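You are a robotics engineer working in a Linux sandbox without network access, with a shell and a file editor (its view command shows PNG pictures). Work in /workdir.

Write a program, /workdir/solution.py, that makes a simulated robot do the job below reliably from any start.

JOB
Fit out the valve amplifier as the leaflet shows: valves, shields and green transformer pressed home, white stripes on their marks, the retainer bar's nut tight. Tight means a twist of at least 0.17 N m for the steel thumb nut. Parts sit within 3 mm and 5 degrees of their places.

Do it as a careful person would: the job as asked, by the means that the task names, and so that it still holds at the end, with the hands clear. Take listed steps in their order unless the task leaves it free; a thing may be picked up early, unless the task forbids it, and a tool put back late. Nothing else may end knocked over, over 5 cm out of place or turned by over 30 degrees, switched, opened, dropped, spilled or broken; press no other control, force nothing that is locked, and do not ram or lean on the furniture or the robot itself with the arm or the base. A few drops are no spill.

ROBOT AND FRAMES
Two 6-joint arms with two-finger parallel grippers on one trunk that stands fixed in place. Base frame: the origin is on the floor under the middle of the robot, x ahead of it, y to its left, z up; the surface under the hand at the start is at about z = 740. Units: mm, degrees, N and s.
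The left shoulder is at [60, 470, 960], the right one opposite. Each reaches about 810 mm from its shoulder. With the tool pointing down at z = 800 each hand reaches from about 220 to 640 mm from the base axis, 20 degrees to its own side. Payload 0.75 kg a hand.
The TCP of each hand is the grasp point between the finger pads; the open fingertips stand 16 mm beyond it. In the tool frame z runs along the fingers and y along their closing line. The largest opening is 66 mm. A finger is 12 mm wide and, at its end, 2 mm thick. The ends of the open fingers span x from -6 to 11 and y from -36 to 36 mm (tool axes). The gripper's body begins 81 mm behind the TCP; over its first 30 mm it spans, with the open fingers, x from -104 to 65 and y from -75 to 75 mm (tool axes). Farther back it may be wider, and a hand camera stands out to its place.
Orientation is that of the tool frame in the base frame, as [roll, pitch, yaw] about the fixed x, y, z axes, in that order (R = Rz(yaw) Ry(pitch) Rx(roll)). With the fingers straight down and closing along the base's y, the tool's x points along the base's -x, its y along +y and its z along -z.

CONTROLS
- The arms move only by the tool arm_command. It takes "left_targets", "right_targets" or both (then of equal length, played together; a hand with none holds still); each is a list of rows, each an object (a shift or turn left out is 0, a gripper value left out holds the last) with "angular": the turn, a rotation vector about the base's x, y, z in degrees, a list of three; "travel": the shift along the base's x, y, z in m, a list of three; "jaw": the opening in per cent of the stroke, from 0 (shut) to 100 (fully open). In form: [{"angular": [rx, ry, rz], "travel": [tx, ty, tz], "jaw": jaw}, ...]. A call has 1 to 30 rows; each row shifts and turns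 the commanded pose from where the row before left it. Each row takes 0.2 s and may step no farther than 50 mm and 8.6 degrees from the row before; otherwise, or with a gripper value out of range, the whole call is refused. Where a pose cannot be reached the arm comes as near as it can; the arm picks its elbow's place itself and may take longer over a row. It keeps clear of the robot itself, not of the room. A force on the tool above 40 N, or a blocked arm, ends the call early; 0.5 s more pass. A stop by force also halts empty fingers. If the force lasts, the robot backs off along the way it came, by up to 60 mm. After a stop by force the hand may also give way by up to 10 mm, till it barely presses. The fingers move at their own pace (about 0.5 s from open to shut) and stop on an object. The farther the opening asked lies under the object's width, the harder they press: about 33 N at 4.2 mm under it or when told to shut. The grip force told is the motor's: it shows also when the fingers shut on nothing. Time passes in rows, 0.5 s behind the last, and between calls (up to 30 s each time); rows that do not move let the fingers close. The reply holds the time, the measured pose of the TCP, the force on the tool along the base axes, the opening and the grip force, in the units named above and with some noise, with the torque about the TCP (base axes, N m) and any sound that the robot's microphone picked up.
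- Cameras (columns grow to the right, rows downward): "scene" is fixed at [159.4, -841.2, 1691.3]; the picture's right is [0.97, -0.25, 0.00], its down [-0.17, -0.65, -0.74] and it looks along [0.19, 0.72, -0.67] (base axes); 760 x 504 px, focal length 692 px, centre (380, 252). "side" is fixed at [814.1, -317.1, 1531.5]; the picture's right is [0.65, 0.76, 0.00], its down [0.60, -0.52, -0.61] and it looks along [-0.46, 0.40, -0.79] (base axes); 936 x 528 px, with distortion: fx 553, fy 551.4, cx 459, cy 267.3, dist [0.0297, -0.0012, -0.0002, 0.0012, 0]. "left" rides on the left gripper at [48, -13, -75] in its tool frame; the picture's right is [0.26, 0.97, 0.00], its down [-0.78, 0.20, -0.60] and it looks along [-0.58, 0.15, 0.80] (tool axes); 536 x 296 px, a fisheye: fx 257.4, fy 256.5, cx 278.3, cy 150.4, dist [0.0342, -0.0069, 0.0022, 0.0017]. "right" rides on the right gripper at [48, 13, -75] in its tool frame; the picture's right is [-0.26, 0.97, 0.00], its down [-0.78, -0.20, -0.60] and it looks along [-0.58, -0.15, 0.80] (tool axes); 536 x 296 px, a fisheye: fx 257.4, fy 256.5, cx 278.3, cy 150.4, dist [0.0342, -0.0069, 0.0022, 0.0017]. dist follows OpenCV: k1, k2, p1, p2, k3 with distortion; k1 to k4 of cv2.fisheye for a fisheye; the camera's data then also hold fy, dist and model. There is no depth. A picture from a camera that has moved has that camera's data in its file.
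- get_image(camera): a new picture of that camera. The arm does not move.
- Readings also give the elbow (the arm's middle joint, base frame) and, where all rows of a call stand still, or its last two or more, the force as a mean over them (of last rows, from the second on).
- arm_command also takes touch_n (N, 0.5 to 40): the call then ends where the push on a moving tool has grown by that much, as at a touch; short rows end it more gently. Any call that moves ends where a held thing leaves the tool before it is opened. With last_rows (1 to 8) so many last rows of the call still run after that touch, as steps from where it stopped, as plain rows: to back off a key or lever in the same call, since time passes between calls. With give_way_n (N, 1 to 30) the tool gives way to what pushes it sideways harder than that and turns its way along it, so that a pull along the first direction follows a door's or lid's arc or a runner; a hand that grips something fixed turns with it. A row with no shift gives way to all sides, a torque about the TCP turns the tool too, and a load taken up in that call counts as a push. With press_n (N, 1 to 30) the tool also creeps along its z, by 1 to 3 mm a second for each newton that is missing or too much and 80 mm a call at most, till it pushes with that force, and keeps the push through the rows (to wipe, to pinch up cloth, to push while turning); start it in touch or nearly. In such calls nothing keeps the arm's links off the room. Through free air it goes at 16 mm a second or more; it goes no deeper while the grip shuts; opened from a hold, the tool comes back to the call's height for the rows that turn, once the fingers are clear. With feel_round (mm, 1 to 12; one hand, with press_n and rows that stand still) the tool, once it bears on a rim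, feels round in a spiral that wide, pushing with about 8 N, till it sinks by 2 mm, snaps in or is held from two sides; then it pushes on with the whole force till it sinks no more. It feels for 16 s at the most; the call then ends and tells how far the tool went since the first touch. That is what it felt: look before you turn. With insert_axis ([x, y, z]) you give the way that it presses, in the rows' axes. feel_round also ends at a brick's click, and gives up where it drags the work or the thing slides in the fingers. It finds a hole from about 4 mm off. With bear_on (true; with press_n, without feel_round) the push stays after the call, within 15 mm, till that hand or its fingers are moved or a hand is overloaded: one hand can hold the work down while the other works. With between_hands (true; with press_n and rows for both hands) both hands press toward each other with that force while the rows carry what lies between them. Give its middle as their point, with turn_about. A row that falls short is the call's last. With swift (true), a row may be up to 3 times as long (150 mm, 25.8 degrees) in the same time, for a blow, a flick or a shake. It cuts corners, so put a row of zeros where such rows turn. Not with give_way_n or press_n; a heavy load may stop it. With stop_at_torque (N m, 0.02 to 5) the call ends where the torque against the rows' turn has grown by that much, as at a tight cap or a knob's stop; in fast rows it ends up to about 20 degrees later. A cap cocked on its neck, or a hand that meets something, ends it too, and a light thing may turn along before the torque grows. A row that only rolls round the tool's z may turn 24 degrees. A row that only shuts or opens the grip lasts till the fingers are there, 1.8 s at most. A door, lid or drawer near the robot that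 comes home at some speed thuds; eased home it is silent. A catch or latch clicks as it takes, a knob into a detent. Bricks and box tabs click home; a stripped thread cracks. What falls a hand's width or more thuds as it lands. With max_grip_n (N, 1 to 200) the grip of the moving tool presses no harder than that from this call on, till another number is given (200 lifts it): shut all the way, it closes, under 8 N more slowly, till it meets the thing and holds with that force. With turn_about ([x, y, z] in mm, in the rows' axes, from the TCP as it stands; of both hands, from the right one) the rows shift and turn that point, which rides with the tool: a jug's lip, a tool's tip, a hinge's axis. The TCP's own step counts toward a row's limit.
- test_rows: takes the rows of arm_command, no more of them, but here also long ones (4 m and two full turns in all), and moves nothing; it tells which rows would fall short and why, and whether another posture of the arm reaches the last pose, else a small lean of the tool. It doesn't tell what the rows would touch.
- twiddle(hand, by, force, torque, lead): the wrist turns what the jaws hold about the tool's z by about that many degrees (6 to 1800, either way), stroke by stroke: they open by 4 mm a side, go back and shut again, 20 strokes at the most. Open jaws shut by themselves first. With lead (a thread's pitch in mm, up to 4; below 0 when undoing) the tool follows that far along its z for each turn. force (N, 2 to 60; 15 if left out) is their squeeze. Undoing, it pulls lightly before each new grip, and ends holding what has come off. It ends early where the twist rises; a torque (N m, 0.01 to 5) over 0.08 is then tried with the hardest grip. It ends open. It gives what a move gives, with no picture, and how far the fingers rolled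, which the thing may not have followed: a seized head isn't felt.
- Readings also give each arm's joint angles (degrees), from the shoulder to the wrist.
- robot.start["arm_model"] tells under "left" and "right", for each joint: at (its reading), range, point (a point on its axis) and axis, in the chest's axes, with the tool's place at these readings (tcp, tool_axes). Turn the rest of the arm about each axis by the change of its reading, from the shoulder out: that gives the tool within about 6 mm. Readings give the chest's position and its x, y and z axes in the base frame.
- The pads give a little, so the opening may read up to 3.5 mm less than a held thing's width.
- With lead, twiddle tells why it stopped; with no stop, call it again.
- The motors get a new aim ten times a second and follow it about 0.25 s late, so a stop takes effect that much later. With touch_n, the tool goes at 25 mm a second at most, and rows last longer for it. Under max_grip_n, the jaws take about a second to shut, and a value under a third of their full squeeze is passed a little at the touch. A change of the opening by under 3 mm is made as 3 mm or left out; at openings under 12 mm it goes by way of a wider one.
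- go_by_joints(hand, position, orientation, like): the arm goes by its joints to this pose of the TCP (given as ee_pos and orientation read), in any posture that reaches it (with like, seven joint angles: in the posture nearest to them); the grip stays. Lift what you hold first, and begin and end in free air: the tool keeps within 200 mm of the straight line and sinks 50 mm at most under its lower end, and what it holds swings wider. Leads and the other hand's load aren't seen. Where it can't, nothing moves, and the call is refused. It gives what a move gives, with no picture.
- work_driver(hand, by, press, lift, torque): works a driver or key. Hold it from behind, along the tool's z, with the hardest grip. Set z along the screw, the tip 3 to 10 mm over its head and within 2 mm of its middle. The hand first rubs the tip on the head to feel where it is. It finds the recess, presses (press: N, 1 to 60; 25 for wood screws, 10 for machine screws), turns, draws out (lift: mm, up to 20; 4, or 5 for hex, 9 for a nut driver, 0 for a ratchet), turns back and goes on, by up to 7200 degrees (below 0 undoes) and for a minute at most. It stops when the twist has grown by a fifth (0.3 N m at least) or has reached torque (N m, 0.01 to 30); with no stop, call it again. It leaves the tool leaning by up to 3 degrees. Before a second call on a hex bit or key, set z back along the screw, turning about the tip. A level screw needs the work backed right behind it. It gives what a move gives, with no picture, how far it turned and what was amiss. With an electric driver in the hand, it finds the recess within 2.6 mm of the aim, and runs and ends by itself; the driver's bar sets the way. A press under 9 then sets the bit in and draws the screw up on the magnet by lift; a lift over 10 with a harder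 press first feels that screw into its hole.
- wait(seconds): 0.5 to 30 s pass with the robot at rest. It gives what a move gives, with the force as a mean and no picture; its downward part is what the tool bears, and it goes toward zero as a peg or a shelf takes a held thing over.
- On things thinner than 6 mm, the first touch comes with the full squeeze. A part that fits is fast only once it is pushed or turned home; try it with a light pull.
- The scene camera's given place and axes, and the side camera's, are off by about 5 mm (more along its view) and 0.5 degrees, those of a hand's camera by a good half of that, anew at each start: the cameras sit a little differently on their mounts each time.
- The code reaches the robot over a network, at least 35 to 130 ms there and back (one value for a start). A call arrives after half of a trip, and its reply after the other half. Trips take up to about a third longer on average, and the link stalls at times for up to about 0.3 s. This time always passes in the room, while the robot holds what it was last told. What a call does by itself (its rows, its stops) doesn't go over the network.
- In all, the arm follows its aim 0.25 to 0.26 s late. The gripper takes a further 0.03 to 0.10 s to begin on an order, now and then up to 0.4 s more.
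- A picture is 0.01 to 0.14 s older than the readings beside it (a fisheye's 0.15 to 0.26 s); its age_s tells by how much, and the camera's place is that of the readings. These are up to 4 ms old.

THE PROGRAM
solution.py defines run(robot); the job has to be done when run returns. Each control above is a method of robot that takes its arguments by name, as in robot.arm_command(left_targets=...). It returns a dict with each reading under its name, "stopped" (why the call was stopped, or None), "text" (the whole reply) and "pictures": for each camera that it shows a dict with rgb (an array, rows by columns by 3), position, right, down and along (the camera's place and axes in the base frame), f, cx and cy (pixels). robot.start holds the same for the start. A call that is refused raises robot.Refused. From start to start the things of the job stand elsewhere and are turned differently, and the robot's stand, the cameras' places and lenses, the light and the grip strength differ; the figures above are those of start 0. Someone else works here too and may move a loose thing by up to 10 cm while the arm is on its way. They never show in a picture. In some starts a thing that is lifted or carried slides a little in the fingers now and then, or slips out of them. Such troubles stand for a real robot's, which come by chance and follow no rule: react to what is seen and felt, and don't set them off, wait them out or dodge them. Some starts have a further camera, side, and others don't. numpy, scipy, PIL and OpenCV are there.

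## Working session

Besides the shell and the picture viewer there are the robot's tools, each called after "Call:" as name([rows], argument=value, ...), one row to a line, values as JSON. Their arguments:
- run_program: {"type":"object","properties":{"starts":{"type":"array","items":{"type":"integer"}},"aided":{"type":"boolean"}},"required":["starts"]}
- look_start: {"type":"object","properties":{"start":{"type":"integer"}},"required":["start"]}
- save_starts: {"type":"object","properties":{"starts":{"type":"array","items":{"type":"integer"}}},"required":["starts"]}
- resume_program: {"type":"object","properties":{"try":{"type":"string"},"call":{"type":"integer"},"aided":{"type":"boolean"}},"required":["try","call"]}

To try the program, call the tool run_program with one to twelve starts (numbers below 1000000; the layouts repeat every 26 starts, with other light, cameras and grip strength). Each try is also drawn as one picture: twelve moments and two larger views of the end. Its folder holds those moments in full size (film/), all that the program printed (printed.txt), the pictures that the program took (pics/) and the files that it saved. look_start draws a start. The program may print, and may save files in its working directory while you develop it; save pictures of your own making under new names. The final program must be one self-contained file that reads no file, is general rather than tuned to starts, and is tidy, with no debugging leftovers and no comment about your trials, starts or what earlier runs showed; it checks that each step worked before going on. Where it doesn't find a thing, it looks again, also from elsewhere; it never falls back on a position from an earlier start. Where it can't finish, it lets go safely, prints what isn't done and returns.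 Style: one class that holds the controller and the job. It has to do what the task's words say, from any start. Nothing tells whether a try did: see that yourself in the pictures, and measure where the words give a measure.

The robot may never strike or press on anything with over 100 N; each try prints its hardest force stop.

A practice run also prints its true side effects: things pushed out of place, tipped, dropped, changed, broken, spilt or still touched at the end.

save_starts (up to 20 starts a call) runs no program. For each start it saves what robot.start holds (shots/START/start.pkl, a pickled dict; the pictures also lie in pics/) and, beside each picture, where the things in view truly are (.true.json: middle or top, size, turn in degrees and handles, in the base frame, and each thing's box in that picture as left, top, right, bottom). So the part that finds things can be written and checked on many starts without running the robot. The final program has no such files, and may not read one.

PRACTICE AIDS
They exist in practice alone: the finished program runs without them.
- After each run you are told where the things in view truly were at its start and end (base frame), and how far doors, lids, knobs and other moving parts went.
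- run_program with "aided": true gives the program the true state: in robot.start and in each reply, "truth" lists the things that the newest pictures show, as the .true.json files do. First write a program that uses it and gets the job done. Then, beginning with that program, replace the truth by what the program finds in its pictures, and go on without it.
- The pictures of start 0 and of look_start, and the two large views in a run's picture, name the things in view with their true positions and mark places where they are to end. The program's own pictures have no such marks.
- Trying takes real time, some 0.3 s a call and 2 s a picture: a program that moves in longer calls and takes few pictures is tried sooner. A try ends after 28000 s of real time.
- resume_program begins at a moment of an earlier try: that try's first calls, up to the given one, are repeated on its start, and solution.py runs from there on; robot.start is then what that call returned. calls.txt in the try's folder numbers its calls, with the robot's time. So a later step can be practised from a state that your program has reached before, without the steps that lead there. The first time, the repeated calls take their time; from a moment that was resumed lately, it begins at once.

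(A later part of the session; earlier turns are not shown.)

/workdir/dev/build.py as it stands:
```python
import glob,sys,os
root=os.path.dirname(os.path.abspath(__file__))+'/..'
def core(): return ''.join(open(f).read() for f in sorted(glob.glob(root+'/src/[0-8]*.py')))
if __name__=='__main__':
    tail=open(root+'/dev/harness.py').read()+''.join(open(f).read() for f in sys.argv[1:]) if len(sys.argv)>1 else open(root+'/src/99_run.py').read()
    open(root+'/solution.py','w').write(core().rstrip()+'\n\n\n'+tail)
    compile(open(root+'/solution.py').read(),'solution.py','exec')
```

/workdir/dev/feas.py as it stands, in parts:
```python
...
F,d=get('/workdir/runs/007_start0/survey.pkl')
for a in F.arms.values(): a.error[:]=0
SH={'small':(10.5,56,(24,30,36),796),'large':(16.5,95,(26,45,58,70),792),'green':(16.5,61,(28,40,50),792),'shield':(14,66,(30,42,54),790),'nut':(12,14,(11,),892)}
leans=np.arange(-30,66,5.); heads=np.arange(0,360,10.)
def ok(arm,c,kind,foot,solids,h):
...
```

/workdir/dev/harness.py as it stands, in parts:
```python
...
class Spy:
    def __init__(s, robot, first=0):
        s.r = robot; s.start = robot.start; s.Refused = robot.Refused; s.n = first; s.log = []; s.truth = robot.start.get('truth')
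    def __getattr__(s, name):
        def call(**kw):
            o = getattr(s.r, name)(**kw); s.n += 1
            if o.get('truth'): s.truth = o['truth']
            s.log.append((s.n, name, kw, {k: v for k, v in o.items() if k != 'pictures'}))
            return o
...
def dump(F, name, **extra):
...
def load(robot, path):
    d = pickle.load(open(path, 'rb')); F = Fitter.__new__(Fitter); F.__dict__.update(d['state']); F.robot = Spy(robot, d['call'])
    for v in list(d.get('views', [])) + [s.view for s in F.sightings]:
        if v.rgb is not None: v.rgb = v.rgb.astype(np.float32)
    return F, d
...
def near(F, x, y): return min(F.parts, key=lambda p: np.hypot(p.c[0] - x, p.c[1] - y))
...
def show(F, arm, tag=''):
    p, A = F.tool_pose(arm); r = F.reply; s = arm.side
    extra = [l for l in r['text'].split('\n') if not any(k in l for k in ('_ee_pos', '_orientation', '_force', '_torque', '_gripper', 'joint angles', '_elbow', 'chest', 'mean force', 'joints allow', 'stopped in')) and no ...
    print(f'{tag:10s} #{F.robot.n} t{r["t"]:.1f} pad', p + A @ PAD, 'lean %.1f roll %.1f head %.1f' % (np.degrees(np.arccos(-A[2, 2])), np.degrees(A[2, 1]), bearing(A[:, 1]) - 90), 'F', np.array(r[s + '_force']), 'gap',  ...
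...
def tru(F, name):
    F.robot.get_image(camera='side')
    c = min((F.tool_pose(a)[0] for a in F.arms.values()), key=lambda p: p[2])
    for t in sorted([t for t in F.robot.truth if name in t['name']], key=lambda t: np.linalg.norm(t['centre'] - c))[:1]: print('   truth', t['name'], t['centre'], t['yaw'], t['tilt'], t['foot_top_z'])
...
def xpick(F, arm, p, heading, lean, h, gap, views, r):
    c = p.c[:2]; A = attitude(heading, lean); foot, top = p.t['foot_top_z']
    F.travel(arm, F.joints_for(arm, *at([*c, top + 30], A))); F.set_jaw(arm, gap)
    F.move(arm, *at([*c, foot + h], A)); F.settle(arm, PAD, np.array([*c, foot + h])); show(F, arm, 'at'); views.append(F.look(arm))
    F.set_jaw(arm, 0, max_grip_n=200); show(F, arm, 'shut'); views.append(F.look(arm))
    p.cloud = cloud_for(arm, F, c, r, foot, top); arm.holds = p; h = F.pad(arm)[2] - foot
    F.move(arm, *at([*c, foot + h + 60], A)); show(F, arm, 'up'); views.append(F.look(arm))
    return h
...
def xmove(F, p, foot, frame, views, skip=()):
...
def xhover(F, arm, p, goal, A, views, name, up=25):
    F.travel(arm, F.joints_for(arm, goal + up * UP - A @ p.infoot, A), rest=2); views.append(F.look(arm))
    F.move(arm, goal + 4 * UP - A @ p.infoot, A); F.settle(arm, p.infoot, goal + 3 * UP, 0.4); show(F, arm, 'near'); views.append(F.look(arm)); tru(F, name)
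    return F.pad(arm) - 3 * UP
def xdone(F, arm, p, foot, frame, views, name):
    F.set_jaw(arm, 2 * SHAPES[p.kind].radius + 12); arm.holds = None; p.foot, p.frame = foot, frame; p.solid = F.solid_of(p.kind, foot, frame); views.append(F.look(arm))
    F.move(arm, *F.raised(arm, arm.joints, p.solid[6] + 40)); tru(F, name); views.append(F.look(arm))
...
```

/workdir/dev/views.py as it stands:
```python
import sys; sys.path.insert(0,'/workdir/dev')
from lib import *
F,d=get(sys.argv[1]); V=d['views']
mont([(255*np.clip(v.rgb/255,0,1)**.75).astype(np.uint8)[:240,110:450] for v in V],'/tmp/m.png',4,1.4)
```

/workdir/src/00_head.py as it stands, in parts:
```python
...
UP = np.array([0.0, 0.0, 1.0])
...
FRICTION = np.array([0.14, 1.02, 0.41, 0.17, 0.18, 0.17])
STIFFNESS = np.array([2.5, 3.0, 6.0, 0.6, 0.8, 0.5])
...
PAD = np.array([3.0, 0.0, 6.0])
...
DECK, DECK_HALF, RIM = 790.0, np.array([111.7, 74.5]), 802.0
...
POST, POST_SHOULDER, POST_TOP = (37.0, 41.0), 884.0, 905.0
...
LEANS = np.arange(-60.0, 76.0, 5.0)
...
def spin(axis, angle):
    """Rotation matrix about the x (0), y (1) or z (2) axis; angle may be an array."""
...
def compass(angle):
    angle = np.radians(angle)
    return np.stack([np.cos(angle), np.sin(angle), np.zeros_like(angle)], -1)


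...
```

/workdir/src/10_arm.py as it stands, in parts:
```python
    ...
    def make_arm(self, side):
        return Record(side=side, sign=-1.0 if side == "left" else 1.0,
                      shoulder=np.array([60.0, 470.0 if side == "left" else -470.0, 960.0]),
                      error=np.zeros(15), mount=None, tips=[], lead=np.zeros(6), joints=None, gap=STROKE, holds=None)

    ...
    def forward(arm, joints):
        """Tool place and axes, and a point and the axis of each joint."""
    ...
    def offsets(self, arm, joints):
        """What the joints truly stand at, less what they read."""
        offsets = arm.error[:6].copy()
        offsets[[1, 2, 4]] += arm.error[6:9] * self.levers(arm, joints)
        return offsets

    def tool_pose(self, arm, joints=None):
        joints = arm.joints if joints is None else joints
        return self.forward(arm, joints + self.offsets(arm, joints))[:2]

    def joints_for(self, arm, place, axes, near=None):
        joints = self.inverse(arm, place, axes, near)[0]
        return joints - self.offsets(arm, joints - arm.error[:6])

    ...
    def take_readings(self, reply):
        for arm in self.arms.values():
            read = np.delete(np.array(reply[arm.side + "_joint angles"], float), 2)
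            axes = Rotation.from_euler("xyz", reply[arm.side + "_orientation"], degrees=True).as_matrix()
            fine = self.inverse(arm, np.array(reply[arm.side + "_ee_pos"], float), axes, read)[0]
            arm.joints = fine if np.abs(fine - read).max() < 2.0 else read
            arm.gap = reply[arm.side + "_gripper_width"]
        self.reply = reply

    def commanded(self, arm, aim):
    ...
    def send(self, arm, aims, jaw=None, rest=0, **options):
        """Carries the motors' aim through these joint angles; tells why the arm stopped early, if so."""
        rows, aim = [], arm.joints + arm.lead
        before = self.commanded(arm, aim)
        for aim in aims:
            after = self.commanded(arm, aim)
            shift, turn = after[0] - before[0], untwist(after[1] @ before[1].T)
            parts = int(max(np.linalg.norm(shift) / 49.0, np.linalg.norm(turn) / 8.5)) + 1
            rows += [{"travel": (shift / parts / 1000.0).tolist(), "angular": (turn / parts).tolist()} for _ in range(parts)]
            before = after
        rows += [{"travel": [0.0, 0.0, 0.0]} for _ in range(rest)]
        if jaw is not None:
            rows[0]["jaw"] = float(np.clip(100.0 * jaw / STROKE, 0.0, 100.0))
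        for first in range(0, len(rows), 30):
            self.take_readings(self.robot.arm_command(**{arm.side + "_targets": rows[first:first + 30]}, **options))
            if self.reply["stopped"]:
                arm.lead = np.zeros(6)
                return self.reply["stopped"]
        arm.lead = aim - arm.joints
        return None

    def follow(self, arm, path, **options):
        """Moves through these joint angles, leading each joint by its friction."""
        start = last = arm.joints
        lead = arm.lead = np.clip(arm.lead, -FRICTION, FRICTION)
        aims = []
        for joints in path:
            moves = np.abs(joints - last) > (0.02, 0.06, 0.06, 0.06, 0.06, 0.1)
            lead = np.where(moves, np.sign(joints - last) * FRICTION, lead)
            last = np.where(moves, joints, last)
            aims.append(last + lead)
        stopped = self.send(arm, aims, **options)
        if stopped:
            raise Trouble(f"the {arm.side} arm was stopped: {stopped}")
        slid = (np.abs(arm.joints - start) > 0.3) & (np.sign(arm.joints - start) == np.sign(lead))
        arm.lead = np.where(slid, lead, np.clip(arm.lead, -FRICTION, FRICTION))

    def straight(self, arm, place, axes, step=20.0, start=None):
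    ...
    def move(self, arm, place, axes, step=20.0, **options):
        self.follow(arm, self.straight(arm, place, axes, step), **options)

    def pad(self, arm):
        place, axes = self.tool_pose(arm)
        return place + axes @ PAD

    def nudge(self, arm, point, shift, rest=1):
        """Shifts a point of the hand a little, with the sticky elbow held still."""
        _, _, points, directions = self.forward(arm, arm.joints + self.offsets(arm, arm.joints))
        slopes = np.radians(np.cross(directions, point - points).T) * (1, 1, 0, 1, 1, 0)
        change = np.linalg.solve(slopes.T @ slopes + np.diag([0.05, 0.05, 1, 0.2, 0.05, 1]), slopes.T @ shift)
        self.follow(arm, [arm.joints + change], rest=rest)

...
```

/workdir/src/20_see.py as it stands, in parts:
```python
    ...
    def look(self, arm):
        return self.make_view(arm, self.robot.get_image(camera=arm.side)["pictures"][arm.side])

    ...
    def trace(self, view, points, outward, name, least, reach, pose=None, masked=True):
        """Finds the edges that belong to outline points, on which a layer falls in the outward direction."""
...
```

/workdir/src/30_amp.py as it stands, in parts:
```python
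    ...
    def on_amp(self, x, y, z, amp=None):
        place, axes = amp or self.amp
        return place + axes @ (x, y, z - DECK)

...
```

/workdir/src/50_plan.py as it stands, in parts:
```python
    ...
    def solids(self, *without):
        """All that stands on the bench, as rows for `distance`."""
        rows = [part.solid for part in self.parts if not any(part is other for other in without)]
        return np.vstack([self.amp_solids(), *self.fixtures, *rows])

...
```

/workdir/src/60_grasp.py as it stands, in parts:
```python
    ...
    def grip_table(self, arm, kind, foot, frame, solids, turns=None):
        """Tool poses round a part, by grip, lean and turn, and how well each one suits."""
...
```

View /tmp/m.png

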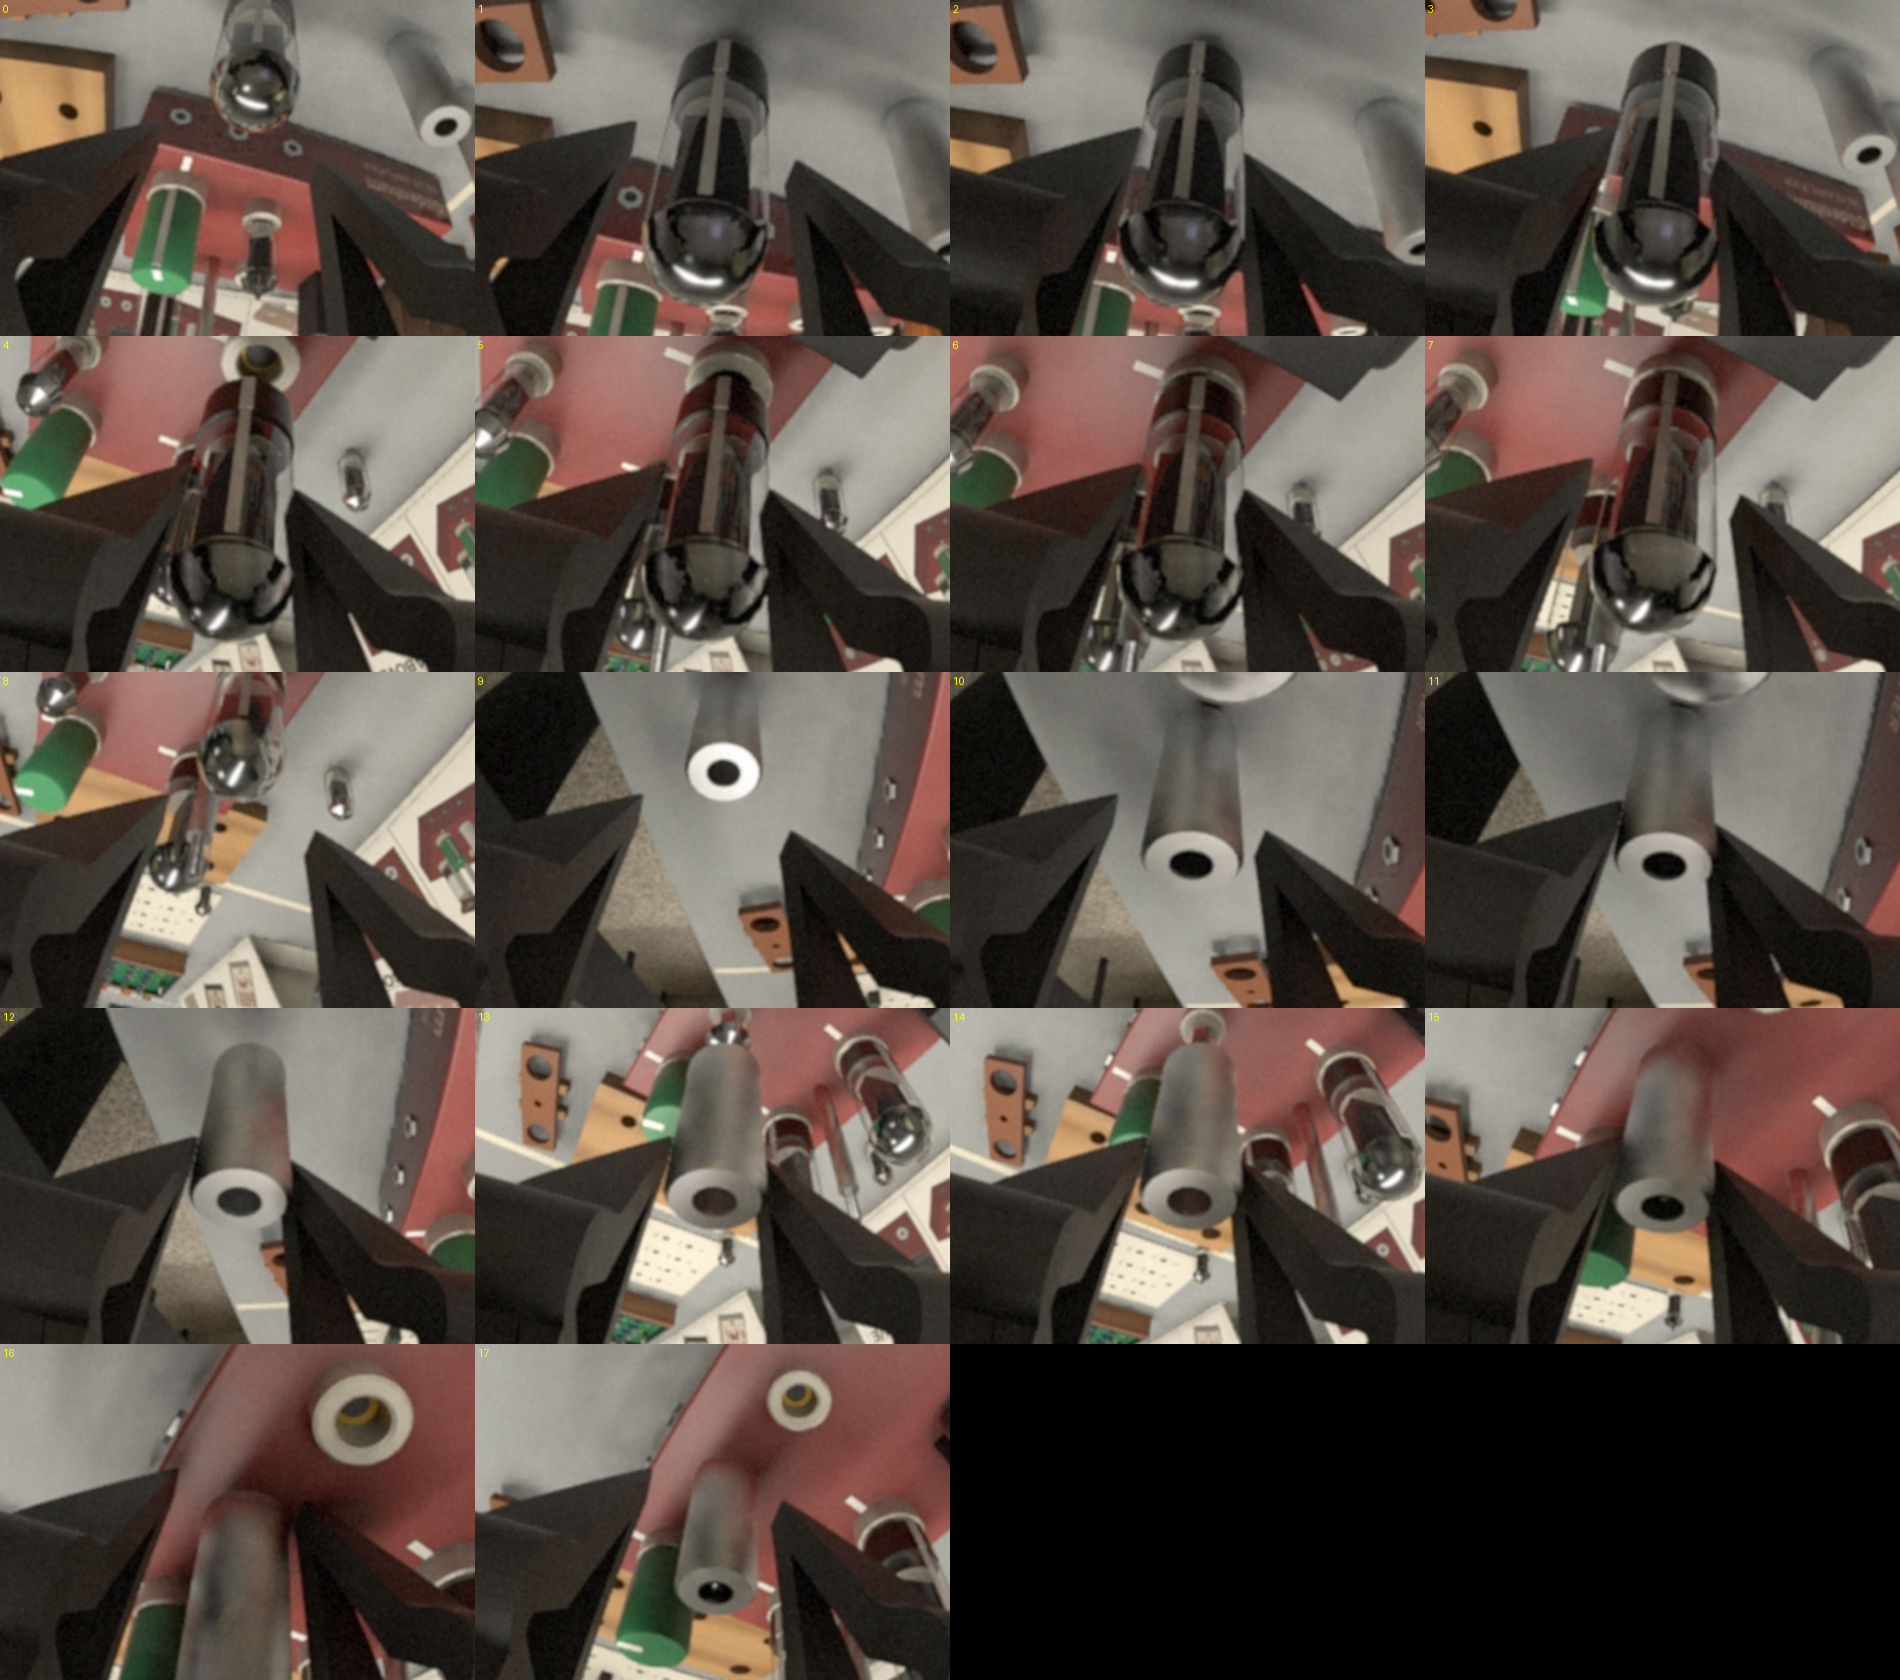

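```bash
cd /workdir; python3 - <<'EOF'
s=open('src/10_arm.py').read()
a=s.index('    def pad(self, arm):'); 
s=s[:a]+'''    def spot(self, arm, point=PAD):
        """Where a point of the tool frame is now."""
        place, axes = self.tool_pose(arm)
        return place + axes @ point

    def slopes(self, arm, spot):
        """How far a spot that rides with the hand goes for a degree of each joint."""
        _, _, points, directions = self.forward(arm, arm.joints + self.offsets(arm, arm.joints))
        return np.radians(np.cross(directions, spot - points).T)

    def fine_change(self, arm, spot, shift):
        """Joint changes that shift a spot a little, with the sticky elbow held still."""
        slopes = self.slopes(arm, spot) * (1, 1, 0, 1, 1, 0)
        return np.linalg.solve(slopes.T @ slopes + np.diag([0.05, 0.05, 1, 0.2, 0.05, 1]), slopes.T @ shift)

    def settle(self, arm, point, goal, within=0.5, height=1.5):
        """Brings a point of the tool frame to rest at a goal in free air."""
        for _ in range(7):
            place, axes = self.tool_pose(arm)
            miss = goal - place - axes @ point
            if np.hypot(*miss[:2]) < within and abs(miss[2]) < height:
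                return
            if np.linalg.norm(miss) > 5.0:
                self.move(arm, place + miss, axes, 8.0, rest=2)
            else:
                self.follow(arm, [arm.joints + self.fine_change(arm, goal, miss * (1, 1, abs(miss[2]) > 0.7 * height))], rest=1)

    def set_jaw(self, arm, gap, rest=3):
        self.send(arm, [], jaw=gap, rest=rest)

    def orbit(self, arm, centre, angle, rise=0.0):
        """Joint angles that carry the hand round an upright axis."""
        joints, path = arm.joints, []
        place, axes = self.tool_pose(arm)
        count = int(abs(angle) / 6.0) + 1
        for share in np.arange(1, count + 1) / count:
            turn = spin(2, angle * share)
            joints = self.joints_for(arm, centre + turn @ (place - centre) + rise * share * UP, turn @ axes, joints)
            path.append(joints)
        return path

    # ---------------------------------------------------------------- touch

    def bearing_on(self, arm, spot, joints, force):
        """The aim at which the arm, held at these angles, pushes down on a spot with this force."""
        torques = np.degrees(self.slopes(arm, spot)).T @ (-UP * force) / 1000.0
        return joints + torques / STIFFNESS + FRICTION * (0, 1, 0, 0, 0, 0)

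    def relax(self, arm):
        self.send(arm, [arm.joints], rest=1)

    def lower(self, arm, point, goal, force=1.5):
        """Lets a point of the hand down toward a goal with a light push at most; gives the height that is left."""
        for _ in range(16):
            place, axes = self.tool_pose(arm)
            here = place + axes @ point
            shift = np.maximum(goal - here, (-2.5, -2.5, -7.0))
            if shift[2] > -0.5:
                break
            if shift[2] > -7.0:
                change = self.fine_change(arm, here, shift)
            else:
                change = self.joints_for(arm, place + shift, axes, arm.joints) - arm.joints
            lead = np.clip(change / 0.06, -1, 1) * FRICTION * (1, 0, 1, 1, 1, 1)
            self.send(arm, [self.bearing_on(arm, here, arm.joints + change + lead, force * (shift[2] > -7.0))], rest=1)
            if here[2] - self.spot(arm, point)[2] < 0.8:
                break
        return self.spot(arm, point)[2] - goal[2]

    def seek(self, arm, point, goal, drop, widest=4.5):
        """Slides a lightly pressed point round a goal in a widening spiral; tells whether it sank by `drop`."""
        here = self.spot(arm, point)
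        base, bias = arm.joints + self.fine_change(arm, here, (goal - here) * (1, 1, 0) - 2.0 * UP), np.zeros(3)
        for first in range(1, int(10 * widest) - 8, 4):
            if self.spot(arm, point)[2] < goal[2] - drop:
                return True
            steps = np.arange(first, first + 4.0)
            spots = (0.8 + 0.1 * steps)[:, None] * compass(30.0 * steps)
            changes = [self.fine_change(arm, here, spot + bias) for spot in spots]
            self.send(arm, [self.bearing_on(arm, here, base + change + 0.8 * np.sign(change) * FRICTION * (1, 0, 0, 1, 1, 0), 2.0) for change in changes])
            bias = np.clip(bias + 0.4 * (goal + spots[-1] - self.spot(arm, point)) * (1, 1, 0), -3.0, 3.0)
        return self.spot(arm, point)[2] < goal[2] - drop

    def press(self, arm, point, home):
        """Pushes straight down ever harder till the part snaps in; tells whether it did."""
        snapped = False
        base = arm.joints
        for force in (6.0, 10.0, 13.0, 16.0, 19.0, 22.0, 25.0, 28.0):
            stopped = self.send(arm, [self.bearing_on(arm, home, base, force)], rest=2)
            snapped = "snap" in self.reply["text"]
            miss = self.spot(arm, point) - home
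            if snapped or stopped or miss[2] < -6.0 or np.hypot(*miss[:2]) > 7.0:
                break
        self.relax(arm)
        return snapped or "snap" in self.reply["text"]
'''
open('src/10_arm.py','w').write(s)
s=open('dev/harness.py').read()
s=s.replace("F.pad(arm)","F.spot(arm)").replace(", max_grip_n=200","").replace("F.nudge(arm, foot, UP * (G[2] - 1.5 - F.spot(arm)[2]))","pass")
s=s.replace("            if o.get('truth')","            if 'heard' in o.get('text', ''): print('   HEARD', s.n, [l for l in o['text'].split('\\n') if 'heard' in l])\n            if s.trace and name == 'arm_command': s.trace(o)\n            if o.get('truth')").replace("s.log = [];","s.log = []; s.trace = None;")
s+='''
def tracer(F, arm):
    def t(o):
        keep = (arm.joints, F.reply); F.take_readings(o); show(F, arm, '  .'); arm.joints, F.reply = keep
    F.robot.trace = t
'''
open('dev/harness.py','w').write(s)
EOF
cat > dev/e11.py <<'EOF'
def run(robot):
    F, d = load(robot, '/workdir/runs/025_start0/shield.pkl'); views = []; arm = F.arms['left']; p = arm.holds
    tracer(F, arm); s = F.on_amp(26, -41, RIM)
    print(F.lower(arm, p.infoot, s - 6 * UP)); tru(F, 'shield')
    print(F.seek(arm, p.infoot, s, 3.)); tru(F, 'shield')
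    print(F.lower(arm, p.infoot, s - 14 * UP)); tru(F, 'shield')
    print(F.press(arm, p.infoot, s - 12 * UP)); tru(F, 'shield'); tru(F, 'small')
    F.robot.trace = None; xdone(F, arm, p, s - 12 * UP, np.eye(3), views, 'shield')
    p = near(F, 317, -125); foot = F.on_amp(*POST, POST_SHOULDER)
    arm, A = xmove(F, p, foot + 8 * UP, F.amp[1], views); tru(F, 'bar')
    G = xhover(F, arm, p, F.on_amp(*POST, POST_TOP), A, views, 'bar')
    dump(F, 'bar', views=views, side=arm.side)
EOF
python3 dev/build.py dev/e11.py
```

```text
(no output)
```

Call:
resume_program(try="025_start0", call=352, aided=true)

```text
start 0: the program ran to its end; ended at 464 s after 60 calls; force stops 0; side effects: va bar is still touched; va bar does not stay where it was left; picture: runs/026_start0/film.png
truly, at the start (base frame, mm): valve amplifier middle [461.0, 57.0, 822.0], turned -93.0 degrees; retainer bar middle [317.0, -125.0, 756.0], turned -80.0 degrees; large valve middle [610.0, -66.0, 787.0], turned -35.0 degrees; large valve middle [622.0, -154.0, 787.0], turned 85.0 degrees; small valve middle [604.0, -13.0, 768.0], turned -164.0 degrees; small valve middle [271.0, -24.0, 768.0], turned -52.0 degrees; small valve middle [561.0, -206.0, 768.0], turned 65.0 degrees; green transformer middle [393.0, -161.0, 781.0], turned -65.0 degrees; valve shield middle [309.0, 85.0, 773.0], turned 87.0 degrees; valve shield middle [326.0, 140.0, 773.0], turned -177.0 degrees; valve shield middle [342.0, 202.0, 773.0], turned 31.0 degrees; steel thumb nut middle [263.0, 230.0, 747.0], turned -92.0 degrees; orange block middle [410.0, 263.0, 765.0], turned -94.0 degrees; short cream block middle [330.0, 263.0, 752.0], turned -90.0 degrees; wooden rest middle [317.0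, -125.0, 746.0], turned 10.0 degrees; teal block middle [410.0, 337.0, 777.0], turned -98.0 degrees
truly, at the end (base frame, mm): valve amplifier middle [461.0, 57.0, 822.0], turned -93.0 degrees; retainer bar middle [499.0, 18.0, 911.0], turned -92.0 degrees; large valve middle [501.0, 55.0, 841.0], turned -158.0 degrees; large valve middle [497.0, -19.0, 840.0], turned -100.0 degrees; small valve middle [604.0, -13.0, 768.0], turned -164.0 degrees; small valve middle [418.0, 33.0, 825.0], turned -45.0 degrees; small valve middle [561.0, -206.0, 768.0], turned 65.0 degrees; green transformer middle [415.0, -21.0, 823.0], turned -80.0 degrees; valve shield middle [418.0, 33.0, 823.0], turned 167.0 degrees; valve shield middle [326.0, 140.0, 773.0], turned -177.0 degrees; valve shield middle [342.0, 202.0, 773.0], turned 31.0 degrees; steel thumb nut middle [304.0, 170.0, 747.0], turned -92.0 degrees; tall brown block middle [570.0, 263.0, 790.0], turned -86.0 degrees; valve rack middle [469.0, -132.0, 751.0], turned -90.0 degrees; orange block middle [490.0, 263.0, 765.0], turned -88.0 degrees; orange block middle [410.0, 263.0, 765.0], turned -94.0 degrees
 F [-3.1  6.   0.8] gap 27.0 32.9  
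  .        #371 t429.3 pad [408.86  35.28 858.04] lean 18.0 roll 2.3 head -74.9 F [-4.8 10.1  4.1] gap 27.0 33.3  
  .        #372 t430.6 pad [410.65  32.14 859.03] lean 18.9 roll 2.5 head -75.0 F [-1.1  1.2  6. ] gap 27.0 33.0  
  .        #373 t432.0 pad [410.04  34.27 858.03] lean 18.4 roll 2.4 head -74.7 F [ 1.3 -1.8  0.4] gap 27.0 33.2  
  .        #374 t433.4 pad [409.36  33.67 858.13] lean 18.4 roll 2.5 head -75.0 F [-1.2  4.6  5.3] gap 27.0 33.0  
  .        #375 t434.9 pad [411.52  31.31 858.43] lean 19.3 roll 2.4 head -74.4 F [ 3.7 -5.4  6.9] gap 27.0 32.6  
False
   truth valve shield [417.0, 29.0, 836.0] 166.0 3 [802.0, 870.0]
  .        #377 t435.9 pad [411.41  31.5  858.29] lean 20.2 roll 2.6 head -74.1 F [ 11.1 -13.6   9.4] gap 27.0 33.0  
13.943294929074
   truth valve shield [417.0, 30.0, 836.0] 166.0 3 [802.0, 870.0]
  .        #379 t437.2 pad [411.35  31.61 858.27] lean 20.3 roll 2.7 head -74.1 F [-0.3  1.3  7. ] gap 27.0 33.0  
  .        #380 t438.3 pad [411.33  31.7  858.18] lean 20.3 roll 2.6 head -73.9 F [-0.8  0.8 11.1] gap 27.0 32.5  
  .        #381 t439.5 pad [411.23  31.72 858.07] lean 20.2 roll 2.7 head -74.1 F [ 8.2 -9.4 18.1] gap 27.0 33.3  
  .        #382 t440.7 pad [410.93  31.92 858.17] lean 20.2 roll 2.7 head -74.1 F [ 8.1 -9.5 19.7] gap 27.0 32.7  
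  .        #383 t441.8 pad [410.42  31.89 858.1 ] lean 20.2 roll 2.6 head -74.3 F [ 2.5 -3.6 21.1] gap 27.0 32.5  
   HEARD 384 ['heard: snap']
  .        #384 t443.0 pad [409.68  39.42 842.07] lean 18.1 roll 2.1 head -74.3 F [  9.  -10.5  17.2] gap 27.0 32.6  heard: snap
  .        #385 t444.0 pad [409.55  39.32 842.15] lean 18.4 roll 2.1 head -74.1 F [ 13.7 -17.7  -2.4] gap 27.0 33.6  
True
   truth valve shield [416.0, 34.0, 824.0] 167.0 3 [790.0, 857.0]
   truth small valve [417.0, 33.0, 826.0] -45.0 2 [797.0, 854.0]
   truth valve shield [418.0, 33.0, 823.0] 167.0 0 [790.0, 856.0]
bar left merit 6.1 (-36, 5) 30.0 -80.0 -93.21566264313262
at         #401 t456.8 pad [305.66 -89.57 762.65] lean 30.4 roll -0.2 head -80.1 F [ 2.6 -7.9 -6.2] gap 50.0 0.2  
shut       #403 t458.2 pad [306.64 -88.89 762.6 ] lean 30.2 roll -0.0 head -79.7 F [ 4.5 -8.2  0.7] gap 33.0 33.1  
   truth retainer bar [318.0, -125.0, 806.0] -78.0 0 [802.0, 810.0]
near       #410 t463.9 pad [496.75  54.06 919.12] lean 30.1 roll 0.2 head -93.3 F [ 5.1 -4.2  5. ] gap 33.0 32.8  
   truth retainer bar [499.0, 18.0, 911.0] -92.0 1 [907.0, 915.0]
dump bar call 412 t 463.9
```

```bash
cd /workdir; cut -c1-150 runs/026_start0/printed.txt | head -24; python3 dev/views.py runs/026_start0/bar.pkl
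```

```text
  .        #353 t410.8 pad [412.11  32.25 905.4 ] lean 15.2 roll -0.1 head -75.3 F [-8.9 10.3 -2.5] gap 27.5 32.9  
  .        #354 t411.8 pad [413.1   31.06 903.78] lean 15.4 roll 0.1 head -75.4 F [ 4.2 -4.5  6.5] gap 27.5 32.3  
  .        #355 t412.8 pad [413.2   31.4  898.34] lean 15.5 roll 0.3 head -75.3 F [ 5.6 -5.3  5.3] gap 27.5 33.4  
  .        #356 t413.7 pad [412.6   30.43 895.7 ] lean 15.7 roll 0.4 head -75.3 F [ 6.1 -5.4  5.6] gap 27.5 33.1  
  .        #357 t414.7 pad [412.81  31.16 891.27] lean 15.9 roll 0.6 head -75.2 F [ 6.5 -7.9  4.8] gap 27.5 33.2  
  .        #358 t415.6 pad [412.99  31.2  888.13] lean 16.1 roll 0.8 head -75.1 F [ 5.7 -6.3  6.5] gap 27.5 33.0  
  .        #359 t416.6 pad [412.44  31.12 883.2 ] lean 16.4 roll 1.0 head -75.2 F [ 1.5 -0.8  2.7] gap 27.5 32.9  
  .        #360 t417.6 pad [411.93  31.24 877.26] lean 16.9 roll 1.2 head -75.0 F [ 2.3 -1.7  2.6] gap 27.5 33.0  
  .        #361 t418.5 pad [412.03  31.15 871.64] lean 17.4 roll 1.3 head -75.0 F [ 1.6 -1.7  1.2] gap 27.5 33.5  
  .        #362 t419.5 pad [411.89  32.42 865.98] lean 17.6 roll 1.6 head -74.9 F [ 3.7 -4.8  1.6] gap 27.5 32.8  
  .        #363 t420.4 pad [411.95  31.89 862.81] lean 18.0 roll 2.0 head -74.7 F [ 8.3 -6.9  5.1] gap 27.5 33.2  
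  .        #364 t421.4 pad [412.5   31.63 860.26] lean 18.4 roll 2.2 head -74.5 F [ 12.5 -13.1   8.7] gap 27.5 32.7  
  .        #365 t422.4 pad [412.53  30.84 860.  ] lean 19.3 roll 2.7 head -74.7 F [ 13.  -13.1   8.6] gap 27.5 32.2  
7.589660727339378
   truth valve shield [417.0, 33.0, 837.0] 130.0 4 [803.0, 871.0]
   HEARD 367 ['heard: pop']
  .        #367 t423.8 pad [411.9   32.44 860.33] lean 18.8 roll 2.5 head -74.8 F [ 4.5 -5.1  4.9] gap 27.5 31.9  heard: pop
  .        #368 t425.2 pad [411.04  34.66 859.82] lean 18.4 roll 2.6 head -75.0 F [ 3.4 -3.1  1.3] gap 27.0 31.3  
  .        #369 t426.5 pad [408.61  33.87 858.74] lean 18.2 roll 2.4 head -75.1 F [-1.6  2.6  2.2] gap 27.0 32.7  
  .        #370 t427.9 pad [408.93  35.96 857.96] lean 17.8 roll 2.2 head -75.0 F [-3.1  6.   0.8] gap 27.0 32.9  
  .        #371 t429.3 pad [408.86  35.28 858.04] lean 18.0 roll 2.3 head -74.9 F [-4.8 10.1  4.1] gap 27.0 33.3  
  .        #372 t430.6 pad [410.65  32.14 859.03] lean 18.9 roll 2.5 head -75.0 F [-1.1  1.2  6. ] gap 27.0 33.0  
  .        #373 t432.0 pad [410.04  34.27 858.03] lean 18.4 roll 2.4 head -74.7 F [ 1.3 -1.8  0.4] gap 27.0 33.2  
  .        #374 t433.4 pad [409.36  33.67 858.13] lean 18.4 roll 2.5 head -75.0 F [-1.2  4.6  5.3] gap 27.0 33.0  
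```

```bash
cd /workdir; python3 - <<'EOF'
s=open('src/10_arm.py').read()
s=s.replace("lead=np.zeros(6), joints=None,","slid=np.zeros(6), aim=None, joints=None,")
s=s.replace("""            arm.gap = reply[arm.side + "_gripper_width"]
""","""            arm.gap = reply[arm.side + "_gripper_width"]
            arm.aim = arm.joints if arm.aim is None else arm.aim
""")
s=s.replace("rows, aim = [], arm.joints + arm.lead\n","rows, aim = [], arm.aim\n")
s=s.replace("""            before = after
""","""            before, arm.slid = after, np.zeros(6)
""")
s=s.replace("""                arm.lead = np.zeros(6)
                return self.reply["stopped"]
        arm.lead = aim - arm.joints
""","""                arm.aim = arm.joints
                return self.reply["stopped"]
        arm.aim = aim
""")
s=s.replace('''        """Moves through these joint angles, leading each joint by its friction."""
        start = last = arm.joints
        lead = arm.lead = np.clip(arm.lead, -FRICTION, FRICTION)
        aims = []
''','''        """Moves through these joint angles in free air, leading each joint by its friction."""
        start = last = arm.joints
        lead = np.where(arm.slid != 0, arm.slid, np.clip(arm.aim - start, -FRICTION, FRICTION))
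        arm.aim, aims = start + lead, []
''')
s=s.replace('''        slid = (np.abs(arm.joints - start) > 0.3) & (np.sign(arm.joints - start) == np.sign(lead))
        arm.lead = np.where(slid, lead, np.clip(arm.lead, -FRICTION, FRICTION))
''','''        arm.slid = lead * ((np.abs(arm.joints - start) > 0.3) & (np.sign(arm.joints - start) == np.sign(lead)))
''')
a=s.index('    def lower('); b=s.index('    def seek(')
s=s[:a]+'''    def lower(self, arm, point, goal, axes):
        """Lets a point of the hand down to just over a goal in stages; tells whether nothing held it up."""
        while self.spot(arm, point)[2] > goal[2] + 5.0:
            stage = np.append(goal[:2], max(self.spot(arm, point)[2] - 15.0, goal[2] + 2.5))
            self.move(arm, stage - axes @ point, axes, 6.0, rest=2)
            if self.spot(arm, point)[2] > stage[2] + 5.0:
                self.relax(arm)
                return False
        return True

    def touch_down(self, arm, point, goal, force=1.5):
        """Lets a point of the hand sink toward a goal with a light push; gives the height that is left."""
        here = self.spot(arm, point)
        change = self.fine_change(arm, here, goal - here)
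        lead = np.clip(change / 0.1, -1, 1) * FRICTION * (1, 0, 0, 1, 1, 0)
        self.send(arm, [self.bearing_on(arm, here, arm.joints + share * change + lead, force) for share in (0.5, 1.0)], rest=1)
        return self.spot(arm, point)[2] - goal[2]

'''+s[b:]
open('src/10_arm.py','w').write(s)
s=open('dev/harness.py').read()
s=s.replace("    for v in list(d.get('views'","""    for a in F.arms.values():
        if not hasattr(a, 'aim'): a.aim = a.joints + a.lead; a.slid = np.zeros(6)
    for v in list(d.get('views'""")
open('dev/harness.py','w').write(s)
EOF
cat > dev/e11.py <<'EOF'
def run(robot):
    F, d = load(robot, '/workdir/runs/025_start0/shield.pkl'); views = []; arm = F.arms['left']; p = arm.holds; A = d['A']
    tracer(F, arm); s = F.on_amp(26, -41, RIM)
    print(F.lower(arm, p.infoot, s, A)); F.settle(arm, p.infoot, s + 3 * UP); tru(F, 'shield'); views.append(F.look(arm))
    print(F.touch_down(arm, p.infoot, s - 2 * UP)); tru(F, 'shield')
    print(F.seek(arm, p.infoot, s, 2., 2.2)); tru(F, 'shield')
    print(F.touch_down(arm, p.infoot, F.spot(arm, p.infoot) - 7 * UP)); tru(F, 'shield')
    print(F.press(arm, p.infoot, s - 12 * UP)); tru(F, 'shield'); tru(F, 'small')
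    F.robot.trace = None; xdone(F, arm, p, s - 12 * UP, np.eye(3), views, 'shield')
    p = near(F, 317, -125); foot = F.on_amp(*POST, POST_SHOULDER)
    arm, A = xmove(F, p, foot + 8 * UP, F.amp[1], views); tru(F, 'bar')
    G = xhover(F, arm, p, F.on_amp(*POST, POST_TOP), A, views, 'bar')
    dump(F, 'bar', views=views, side=arm.side, A=A)
    tracer(F, arm); s = F.on_amp(*POST, POST_TOP)
    print(F.touch_down(arm, p.infoot, s - 3 * UP)); tru(F, 'bar')
    print(F.seek(arm, p.infoot, s, 2.5)); tru(F, 'bar')
    c = F.spot(arm, p.infoot); c[2] = POST_SHOULDER
    print(F.lower(arm, p.infoot, c, A)); tru(F, 'bar')
    print(F.touch_down(arm, p.infoot, c - 3 * UP)); tru(F, 'bar'); F.relax(arm); F.robot.trace = None
    xdone(F, arm, p, foot, F.amp[1], views, 'bar')
    dump(F, 'done', views=views)
EOF
python3 dev/build.py dev/e11.py
```

```text
(no output)
```

Call:
resume_program(try="025_start0", call=352, aided=true)

```text
start 0: the program ran to its end; ended at 473 s after 75 calls; force stops 0; side effects: none; picture: runs/027_start0/film.png
truly, at the start (base frame, mm): valve amplifier middle [461.0, 57.0, 822.0], turned -93.0 degrees; retainer bar middle [317.0, -125.0, 756.0], turned -80.0 degrees; large valve middle [610.0, -66.0, 787.0], turned -35.0 degrees; large valve middle [622.0, -154.0, 787.0], turned 85.0 degrees; small valve middle [604.0, -13.0, 768.0], turned -164.0 degrees; small valve middle [271.0, -24.0, 768.0], turned -52.0 degrees; small valve middle [561.0, -206.0, 768.0], turned 65.0 degrees; green transformer middle [393.0, -161.0, 781.0], turned -65.0 degrees; valve shield middle [309.0, 85.0, 773.0], turned 87.0 degrees; valve shield middle [326.0, 140.0, 773.0], turned -177.0 degrees; valve shield middle [342.0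, 202.0, 773.0], turned 31.0 degrees; steel thumb nut middle [263.0, 230.0, 747.0], turned -92.0 degrees; orange block middle [410.0, 263.0, 765.0], turned -94.0 degrees; short cream block middle [330.0, 263.0, 752.0], turned -90.0 degrees; wooden rest middle [317.0, -125.0, 746.0], turned 10.0 degrees; teal block middle [410.0, 337.0, 777.0], turned -98.0 degrees
truly, at the end (base frame, mm): valve amplifier middle [461.0, 57.0, 822.0], turned -93.0 degrees; retainer bar middle [500.0, 18.0, 888.0], turned -92.0 degrees; large valve middle [501.0, 55.0, 841.0], turned -159.0 degrees; large valve middle [497.0, -19.0, 840.0], turned -100.0 degrees; small valve middle [604.0, -13.0, 768.0], turned -164.0 degrees; small valve middle [418.0, 33.0, 825.0], turned -57.0 degrees; small valve middle [561.0, -206.0, 768.0], turned 65.0 degrees; green transformer middle [415.0, -21.0, 823.0], turned -80.0 degrees; valve shield middle [418.0, 33.0, 824.0], turned 137.0 degrees; valve shield middle [326.0, 140.0, 773.0], turned -177.0 degrees; valve shield middle [342.0, 202.0, 773.0], turned 31.0 degrees; steel thumb nut middle [304.0, 170.0, 747.0], turned -92.0 degrees; tall brown block middle [570.0, 263.0, 790.0], turned -86.0 degrees; valve rack middle [469.0, -132.0, 751.0], turned -90.0 degrees; orange block middle [490.0, 263.0, 765.0], turned -88.0 degrees; orange block middle [410.0, 263.0, 765.0], turned -94.0 degrees
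16.9 roll 1.1 head -76.3 F [ 3.2 -3.1 13.3] gap 27.5 32.6  
  .        #375 t432.0 pad [413.13  30.1  859.83] lean 16.9 roll 1.3 head -76.3 F [-2.7  3.2 15.6] gap 27.5 32.6  
  .        #376 t433.2 pad [412.85  31.22 859.54] lean 16.5 roll 1.3 head -76.4 F [ 7.2 -6.  22. ] gap 27.2 32.2  
  .        #377 t434.3 pad [412.97  31.24 859.42] lean 16.5 roll 1.4 head -76.4 F [ 4.4 -4.4 23.7] gap 27.2 32.0  
  .        #378 t435.5 pad [412.96  31.32 859.24] lean 16.5 roll 1.3 head -76.4 F [ 3.9 -3.7 27. ] gap 27.2 32.2  
  .        #379 t436.7 pad [411.18  36.85 843.61] lean 14.6 roll 0.8 head -76.3 F [-3.   6.1 16.7] gap 27.2 32.0  
  .        #380 t437.8 pad [411.38  36.76 843.5 ] lean 14.6 roll 0.8 head -76.2 F [ 5.1 -3.6 23.2] gap 27.2 32.2  
  .        #381 t439.0 pad [411.39  36.55 843.7 ] lean 14.7 roll 0.8 head -76.2 F [ 2.2 -2.2 -2.9] gap 27.2 31.8  
False
   truth valve shield [416.0, 36.0, 829.0] 135.0 7 [794.0, 864.0]
   truth small valve [417.0, 35.0, 826.0] -55.0 6 [797.0, 855.0]
   truth valve shield [416.0, 36.0, 829.0] 135.0 7 [794.0, 864.0]
bar left merit 6.1 (-36, 5) 30.0 -80.0 -93.21566264313262
at         #396 t451.2 pad [306.1  -89.11 761.16] lean 29.7 roll 0.3 head -80.1 F [-6.8 14.9  3.4] gap 50.2 0.1  
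shut       #398 t452.6 pad [305.86 -89.26 761.31] lean 29.7 roll 0.1 head -80.2 F [-9.1 16.2  4. ] gap 33.0 32.8  
   truth retainer bar [317.0, -125.0, 801.0] -79.0 0 [796.0, 805.0]
near       #412 t465.3 pad [496.33  54.46 917.62] lean 30.0 roll 0.0 head -93.2 F [ 9.7 -7.5 -4.1] gap 33.0 33.1  
   truth retainer bar [499.0, 19.0, 911.0] -92.0 0 [907.0, 915.0]
dump bar call 414 t 465.3
  .        #415 t466.6 pad [495.98  55.   910.38] lean 29.2 roll -0.5 head -93.2 F [-14.5  11.5  -1.5] gap 33.0 33.4  
-1.2469958895466107
   truth retainer bar [498.0, 19.0, 903.0] -92.0 1 [899.0, 908.0]
True
   truth retainer bar [498.0, 19.0, 903.0] -92.0 1 [899.0, 908.0]
  .        #418 t468.4 pad [496.22  54.73 897.22] lean 29.8 roll -0.1 head -93.3 F [-0.7 -1.   5.1] gap 33.0 32.9  
True
   truth retainer bar [498.0, 19.0, 890.0] -92.0 0 [886.0, 894.0]
  .        #420 t469.6 pad [497.41  53.95 894.2 ] lean 29.8 roll 0.1 head -93.3 F [ 6.8 -4.3  8.8] gap 33.0 33.1  
3.952227570623222
   truth retainer bar [499.0, 18.0, 888.0] -92.0 0 [883.0, 892.0]
  .        #422 t470.6 pad [497.73  53.76 894.28] lean 29.8 roll 0.3 head -93.4 F [ 9.8 -6.6  1. ] gap 33.0 33.6  
   truth retainer bar [500.0, 18.0, 888.0] -92.0 0 [884.0, 892.0]
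dump done call 427 t 473.0
```

```bash
cd /workdir; cut -c1-130 runs/027_start0/printed.txt | head -38; python3 dev/views.py runs/027_start0/done.pkl
```

```text
  .        #353 t411.4 pad [413.35  31.31 902.91] lean 15.5 roll 0.4 head -75.0 F [ 4.  -4.2  5.8] gap 27.5 32.8  
  .        #354 t412.4 pad [413.58  30.81 902.89] lean 15.6 roll 0.4 head -75.1 F [ 5.2 -6.7 -0.5] gap 27.5 33.4  
False
  .        #355 t414.5 pad [412.69  30.79 867.24] lean 16.1 roll 0.8 head -74.8 F [ 5.2 -5.   6.2] gap 27.5 33.1  
  .        #356 t415.7 pad [412.52  30.79 863.33] lean 16.4 roll 0.8 head -75.0 F [ 5.  -5.7  5.5] gap 27.5 32.6  
   HEARD 357 ['heard: pop']
  .        #357 t416.6 pad [411.99  31.58 859.48] lean 16.1 roll 0.6 head -75.0 F [ 2.6 -2.5  4.6] gap 27.5 32.6  heard: pop
  .        #358 t417.6 pad [411.5   33.38 859.32] lean 15.7 roll 0.4 head -75.2 F [ 11.2 -14.9  -3.6] gap 27.5 32.5  
  .        #359 t418.6 pad [411.74  32.97 859.6 ] lean 15.9 roll 0.5 head -75.2 F [ 4.3 -3.2 -4.1] gap 27.5 33.4  
  .        #360 t419.5 pad [411.62  31.1  860.65] lean 16.2 roll 0.8 head -75.1 F [ 10.5 -11.7  -4. ] gap 27.5 33.1  
  .        #361 t420.5 pad [411.73  31.09 860.96] lean 16.3 roll 0.8 head -75.2 F [  8.3 -10.4  -3.8] gap 27.5 32.2  
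   truth valve shield [416.0, 33.0, 838.0] 129.0 4 [803.0, 872.0]
  .        #364 t421.7 pad [412.69  31.1  860.43] lean 16.6 roll 0.9 head -75.1 F [-2.6  2.4  6.1] gap 27.5 33.0  
3.8291744437295847
   truth valve shield [417.0, 33.0, 837.0] 129.0 4 [803.0, 871.0]
  .        #366 t423.2 pad [412.68  31.28 860.35] lean 16.5 roll 0.8 head -75.1 F [ 0.4 -1.7  4.9] gap 27.5 33.0  
  .        #367 t424.5 pad [412.6   31.19 860.34] lean 16.6 roll 0.9 head -75.4 F [-3.3  7.1  3.3] gap 27.5 32.7  
  .        #368 t425.9 pad [412.61  31.19 860.35] lean 16.6 roll 0.9 head -75.5 F [ 1.3 -2.7  6.4] gap 27.5 32.1  
  .        #369 t427.2 pad [412.68  31.21 860.33] lean 16.5 roll 0.9 head -75.2 F [ 8.  -8.8  6. ] gap 27.5 32.8  
False
   truth valve shield [417.0, 33.0, 837.0] 129.0 4 [803.0, 871.0]
  .        #371 t428.5 pad [413.18  30.19 859.93] lean 16.8 roll 1.1 head -75.7 F [-3.   3.   7.7] gap 27.5 33.0  
6.617803303358642
   truth valve shield [417.0, 33.0, 837.0] 129.0 3 [803.0, 870.0]
  .        #373 t429.7 pad [413.1   30.1  859.92] lean 16.8 roll 1.2 head -75.9 F [-2.9  3.4  6.9] gap 27.5 32.7  
  .        #374 t430.9 pad [413.12  30.06 859.87] lean 16.9 roll 1.1 head -76.3 F [ 3.2 -3.1 13.3] gap 27.5 32.6  
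  .        #375 t432.0 pad [413.13  30.1  859.83] lean 16.9 roll 1.3 head -76.3 F [-2.7  3.2 15.6] gap 27.5 32.6  
  .        #376 t433.2 pad [412.85  31.22 859.54] lean 16.5 roll 1.3 head -76.4 F [ 7.2 -6.  22. ] gap 27.2 32.2  
  .        #377 t434.3 pad [412.97  31.24 859.42] lean 16.5 roll 1.4 head -76.4 F [ 4.4 -4.4 23.7] gap 27.2 32.0  
  .        #378 t435.5 pad [412.96  31.32 859.24] lean 16.5 roll 1.3 head -76.4 F [ 3.9 -3.7 27. ] gap 27.2 32.2  
  .        #379 t436.7 pad [411.18  36.85 843.61] lean 14.6 roll 0.8 head -76.3 F [-3.   6.1 16.7] gap 27.2 32.0  
  .        #380 t437.8 pad [411.38  36.76 843.5 ] lean 14.6 roll 0.8 head -76.2 F [ 5.1 -3.6 23.2] gap 27.2 32.2  
  .        #381 t439.0 pad [411.39  36.55 843.7 ] lean 14.7 roll 0.8 head -76.2 F [ 2.2 -2.2 -2.9] gap 27.2 31.8  
False
   truth valve shield [416.0, 36.0, 829.0] 135.0 7 [794.0, 864.0]
   truth small valve [417.0, 35.0, 826.0] -55.0 6 [797.0, 855.0]
   truth valve shield [416.0, 36.0, 829.0] 135.0 7 [794.0, 864.0]
bar left merit 6.1 (-36, 5) 30.0 -80.0 -93.21566264313262
```

```bash
cd /workdir; cat > dev/e12.py <<'EOF'
def run(robot):
    F, d = load(robot, '/workdir/runs/027_start0/done.pkl'); views = []
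    p = near(F, 304, 170); foot = F.on_amp(*POST, POST_SHOULDER + 8); bar = near(F, 317, -125)
    arm, A = xmove(F, p, foot, np.eye(3), views); tru(F, 'nut'); print(p.infoot)
    T = F.grip_table(arm, 'nut', foot, np.eye(3), F.solids(p))
    for l in range(12, 26, 2): print(LEANS[l], T.turns[T.merit[0, l] > 2], T.merit[0, l].max())
    s = F.on_amp(*POST, POST_TOP); G = xhover(F, arm, p, s, A, views, 'nut')
    dump(F, 'nut', views=views, side=arm.side, A=A)
    tracer(F, arm)
    print(F.touch_down(arm, p.infoot, s - 3 * UP)); tru(F, 'nut')
    print(F.seek(arm, p.infoot, s, 1.5, 3)); tru(F, 'nut')
    print(F.touch_down(arm, p.infoot, F.spot(arm, p.infoot) - 6 * UP, 3)); tru(F, 'nut'); views.append(F.look(arm))
    dump(F, 'on', views=views, side=arm.side, A=A)
EOF
python3 dev/build.py dev/e12.py
```

```text
(no output)
```

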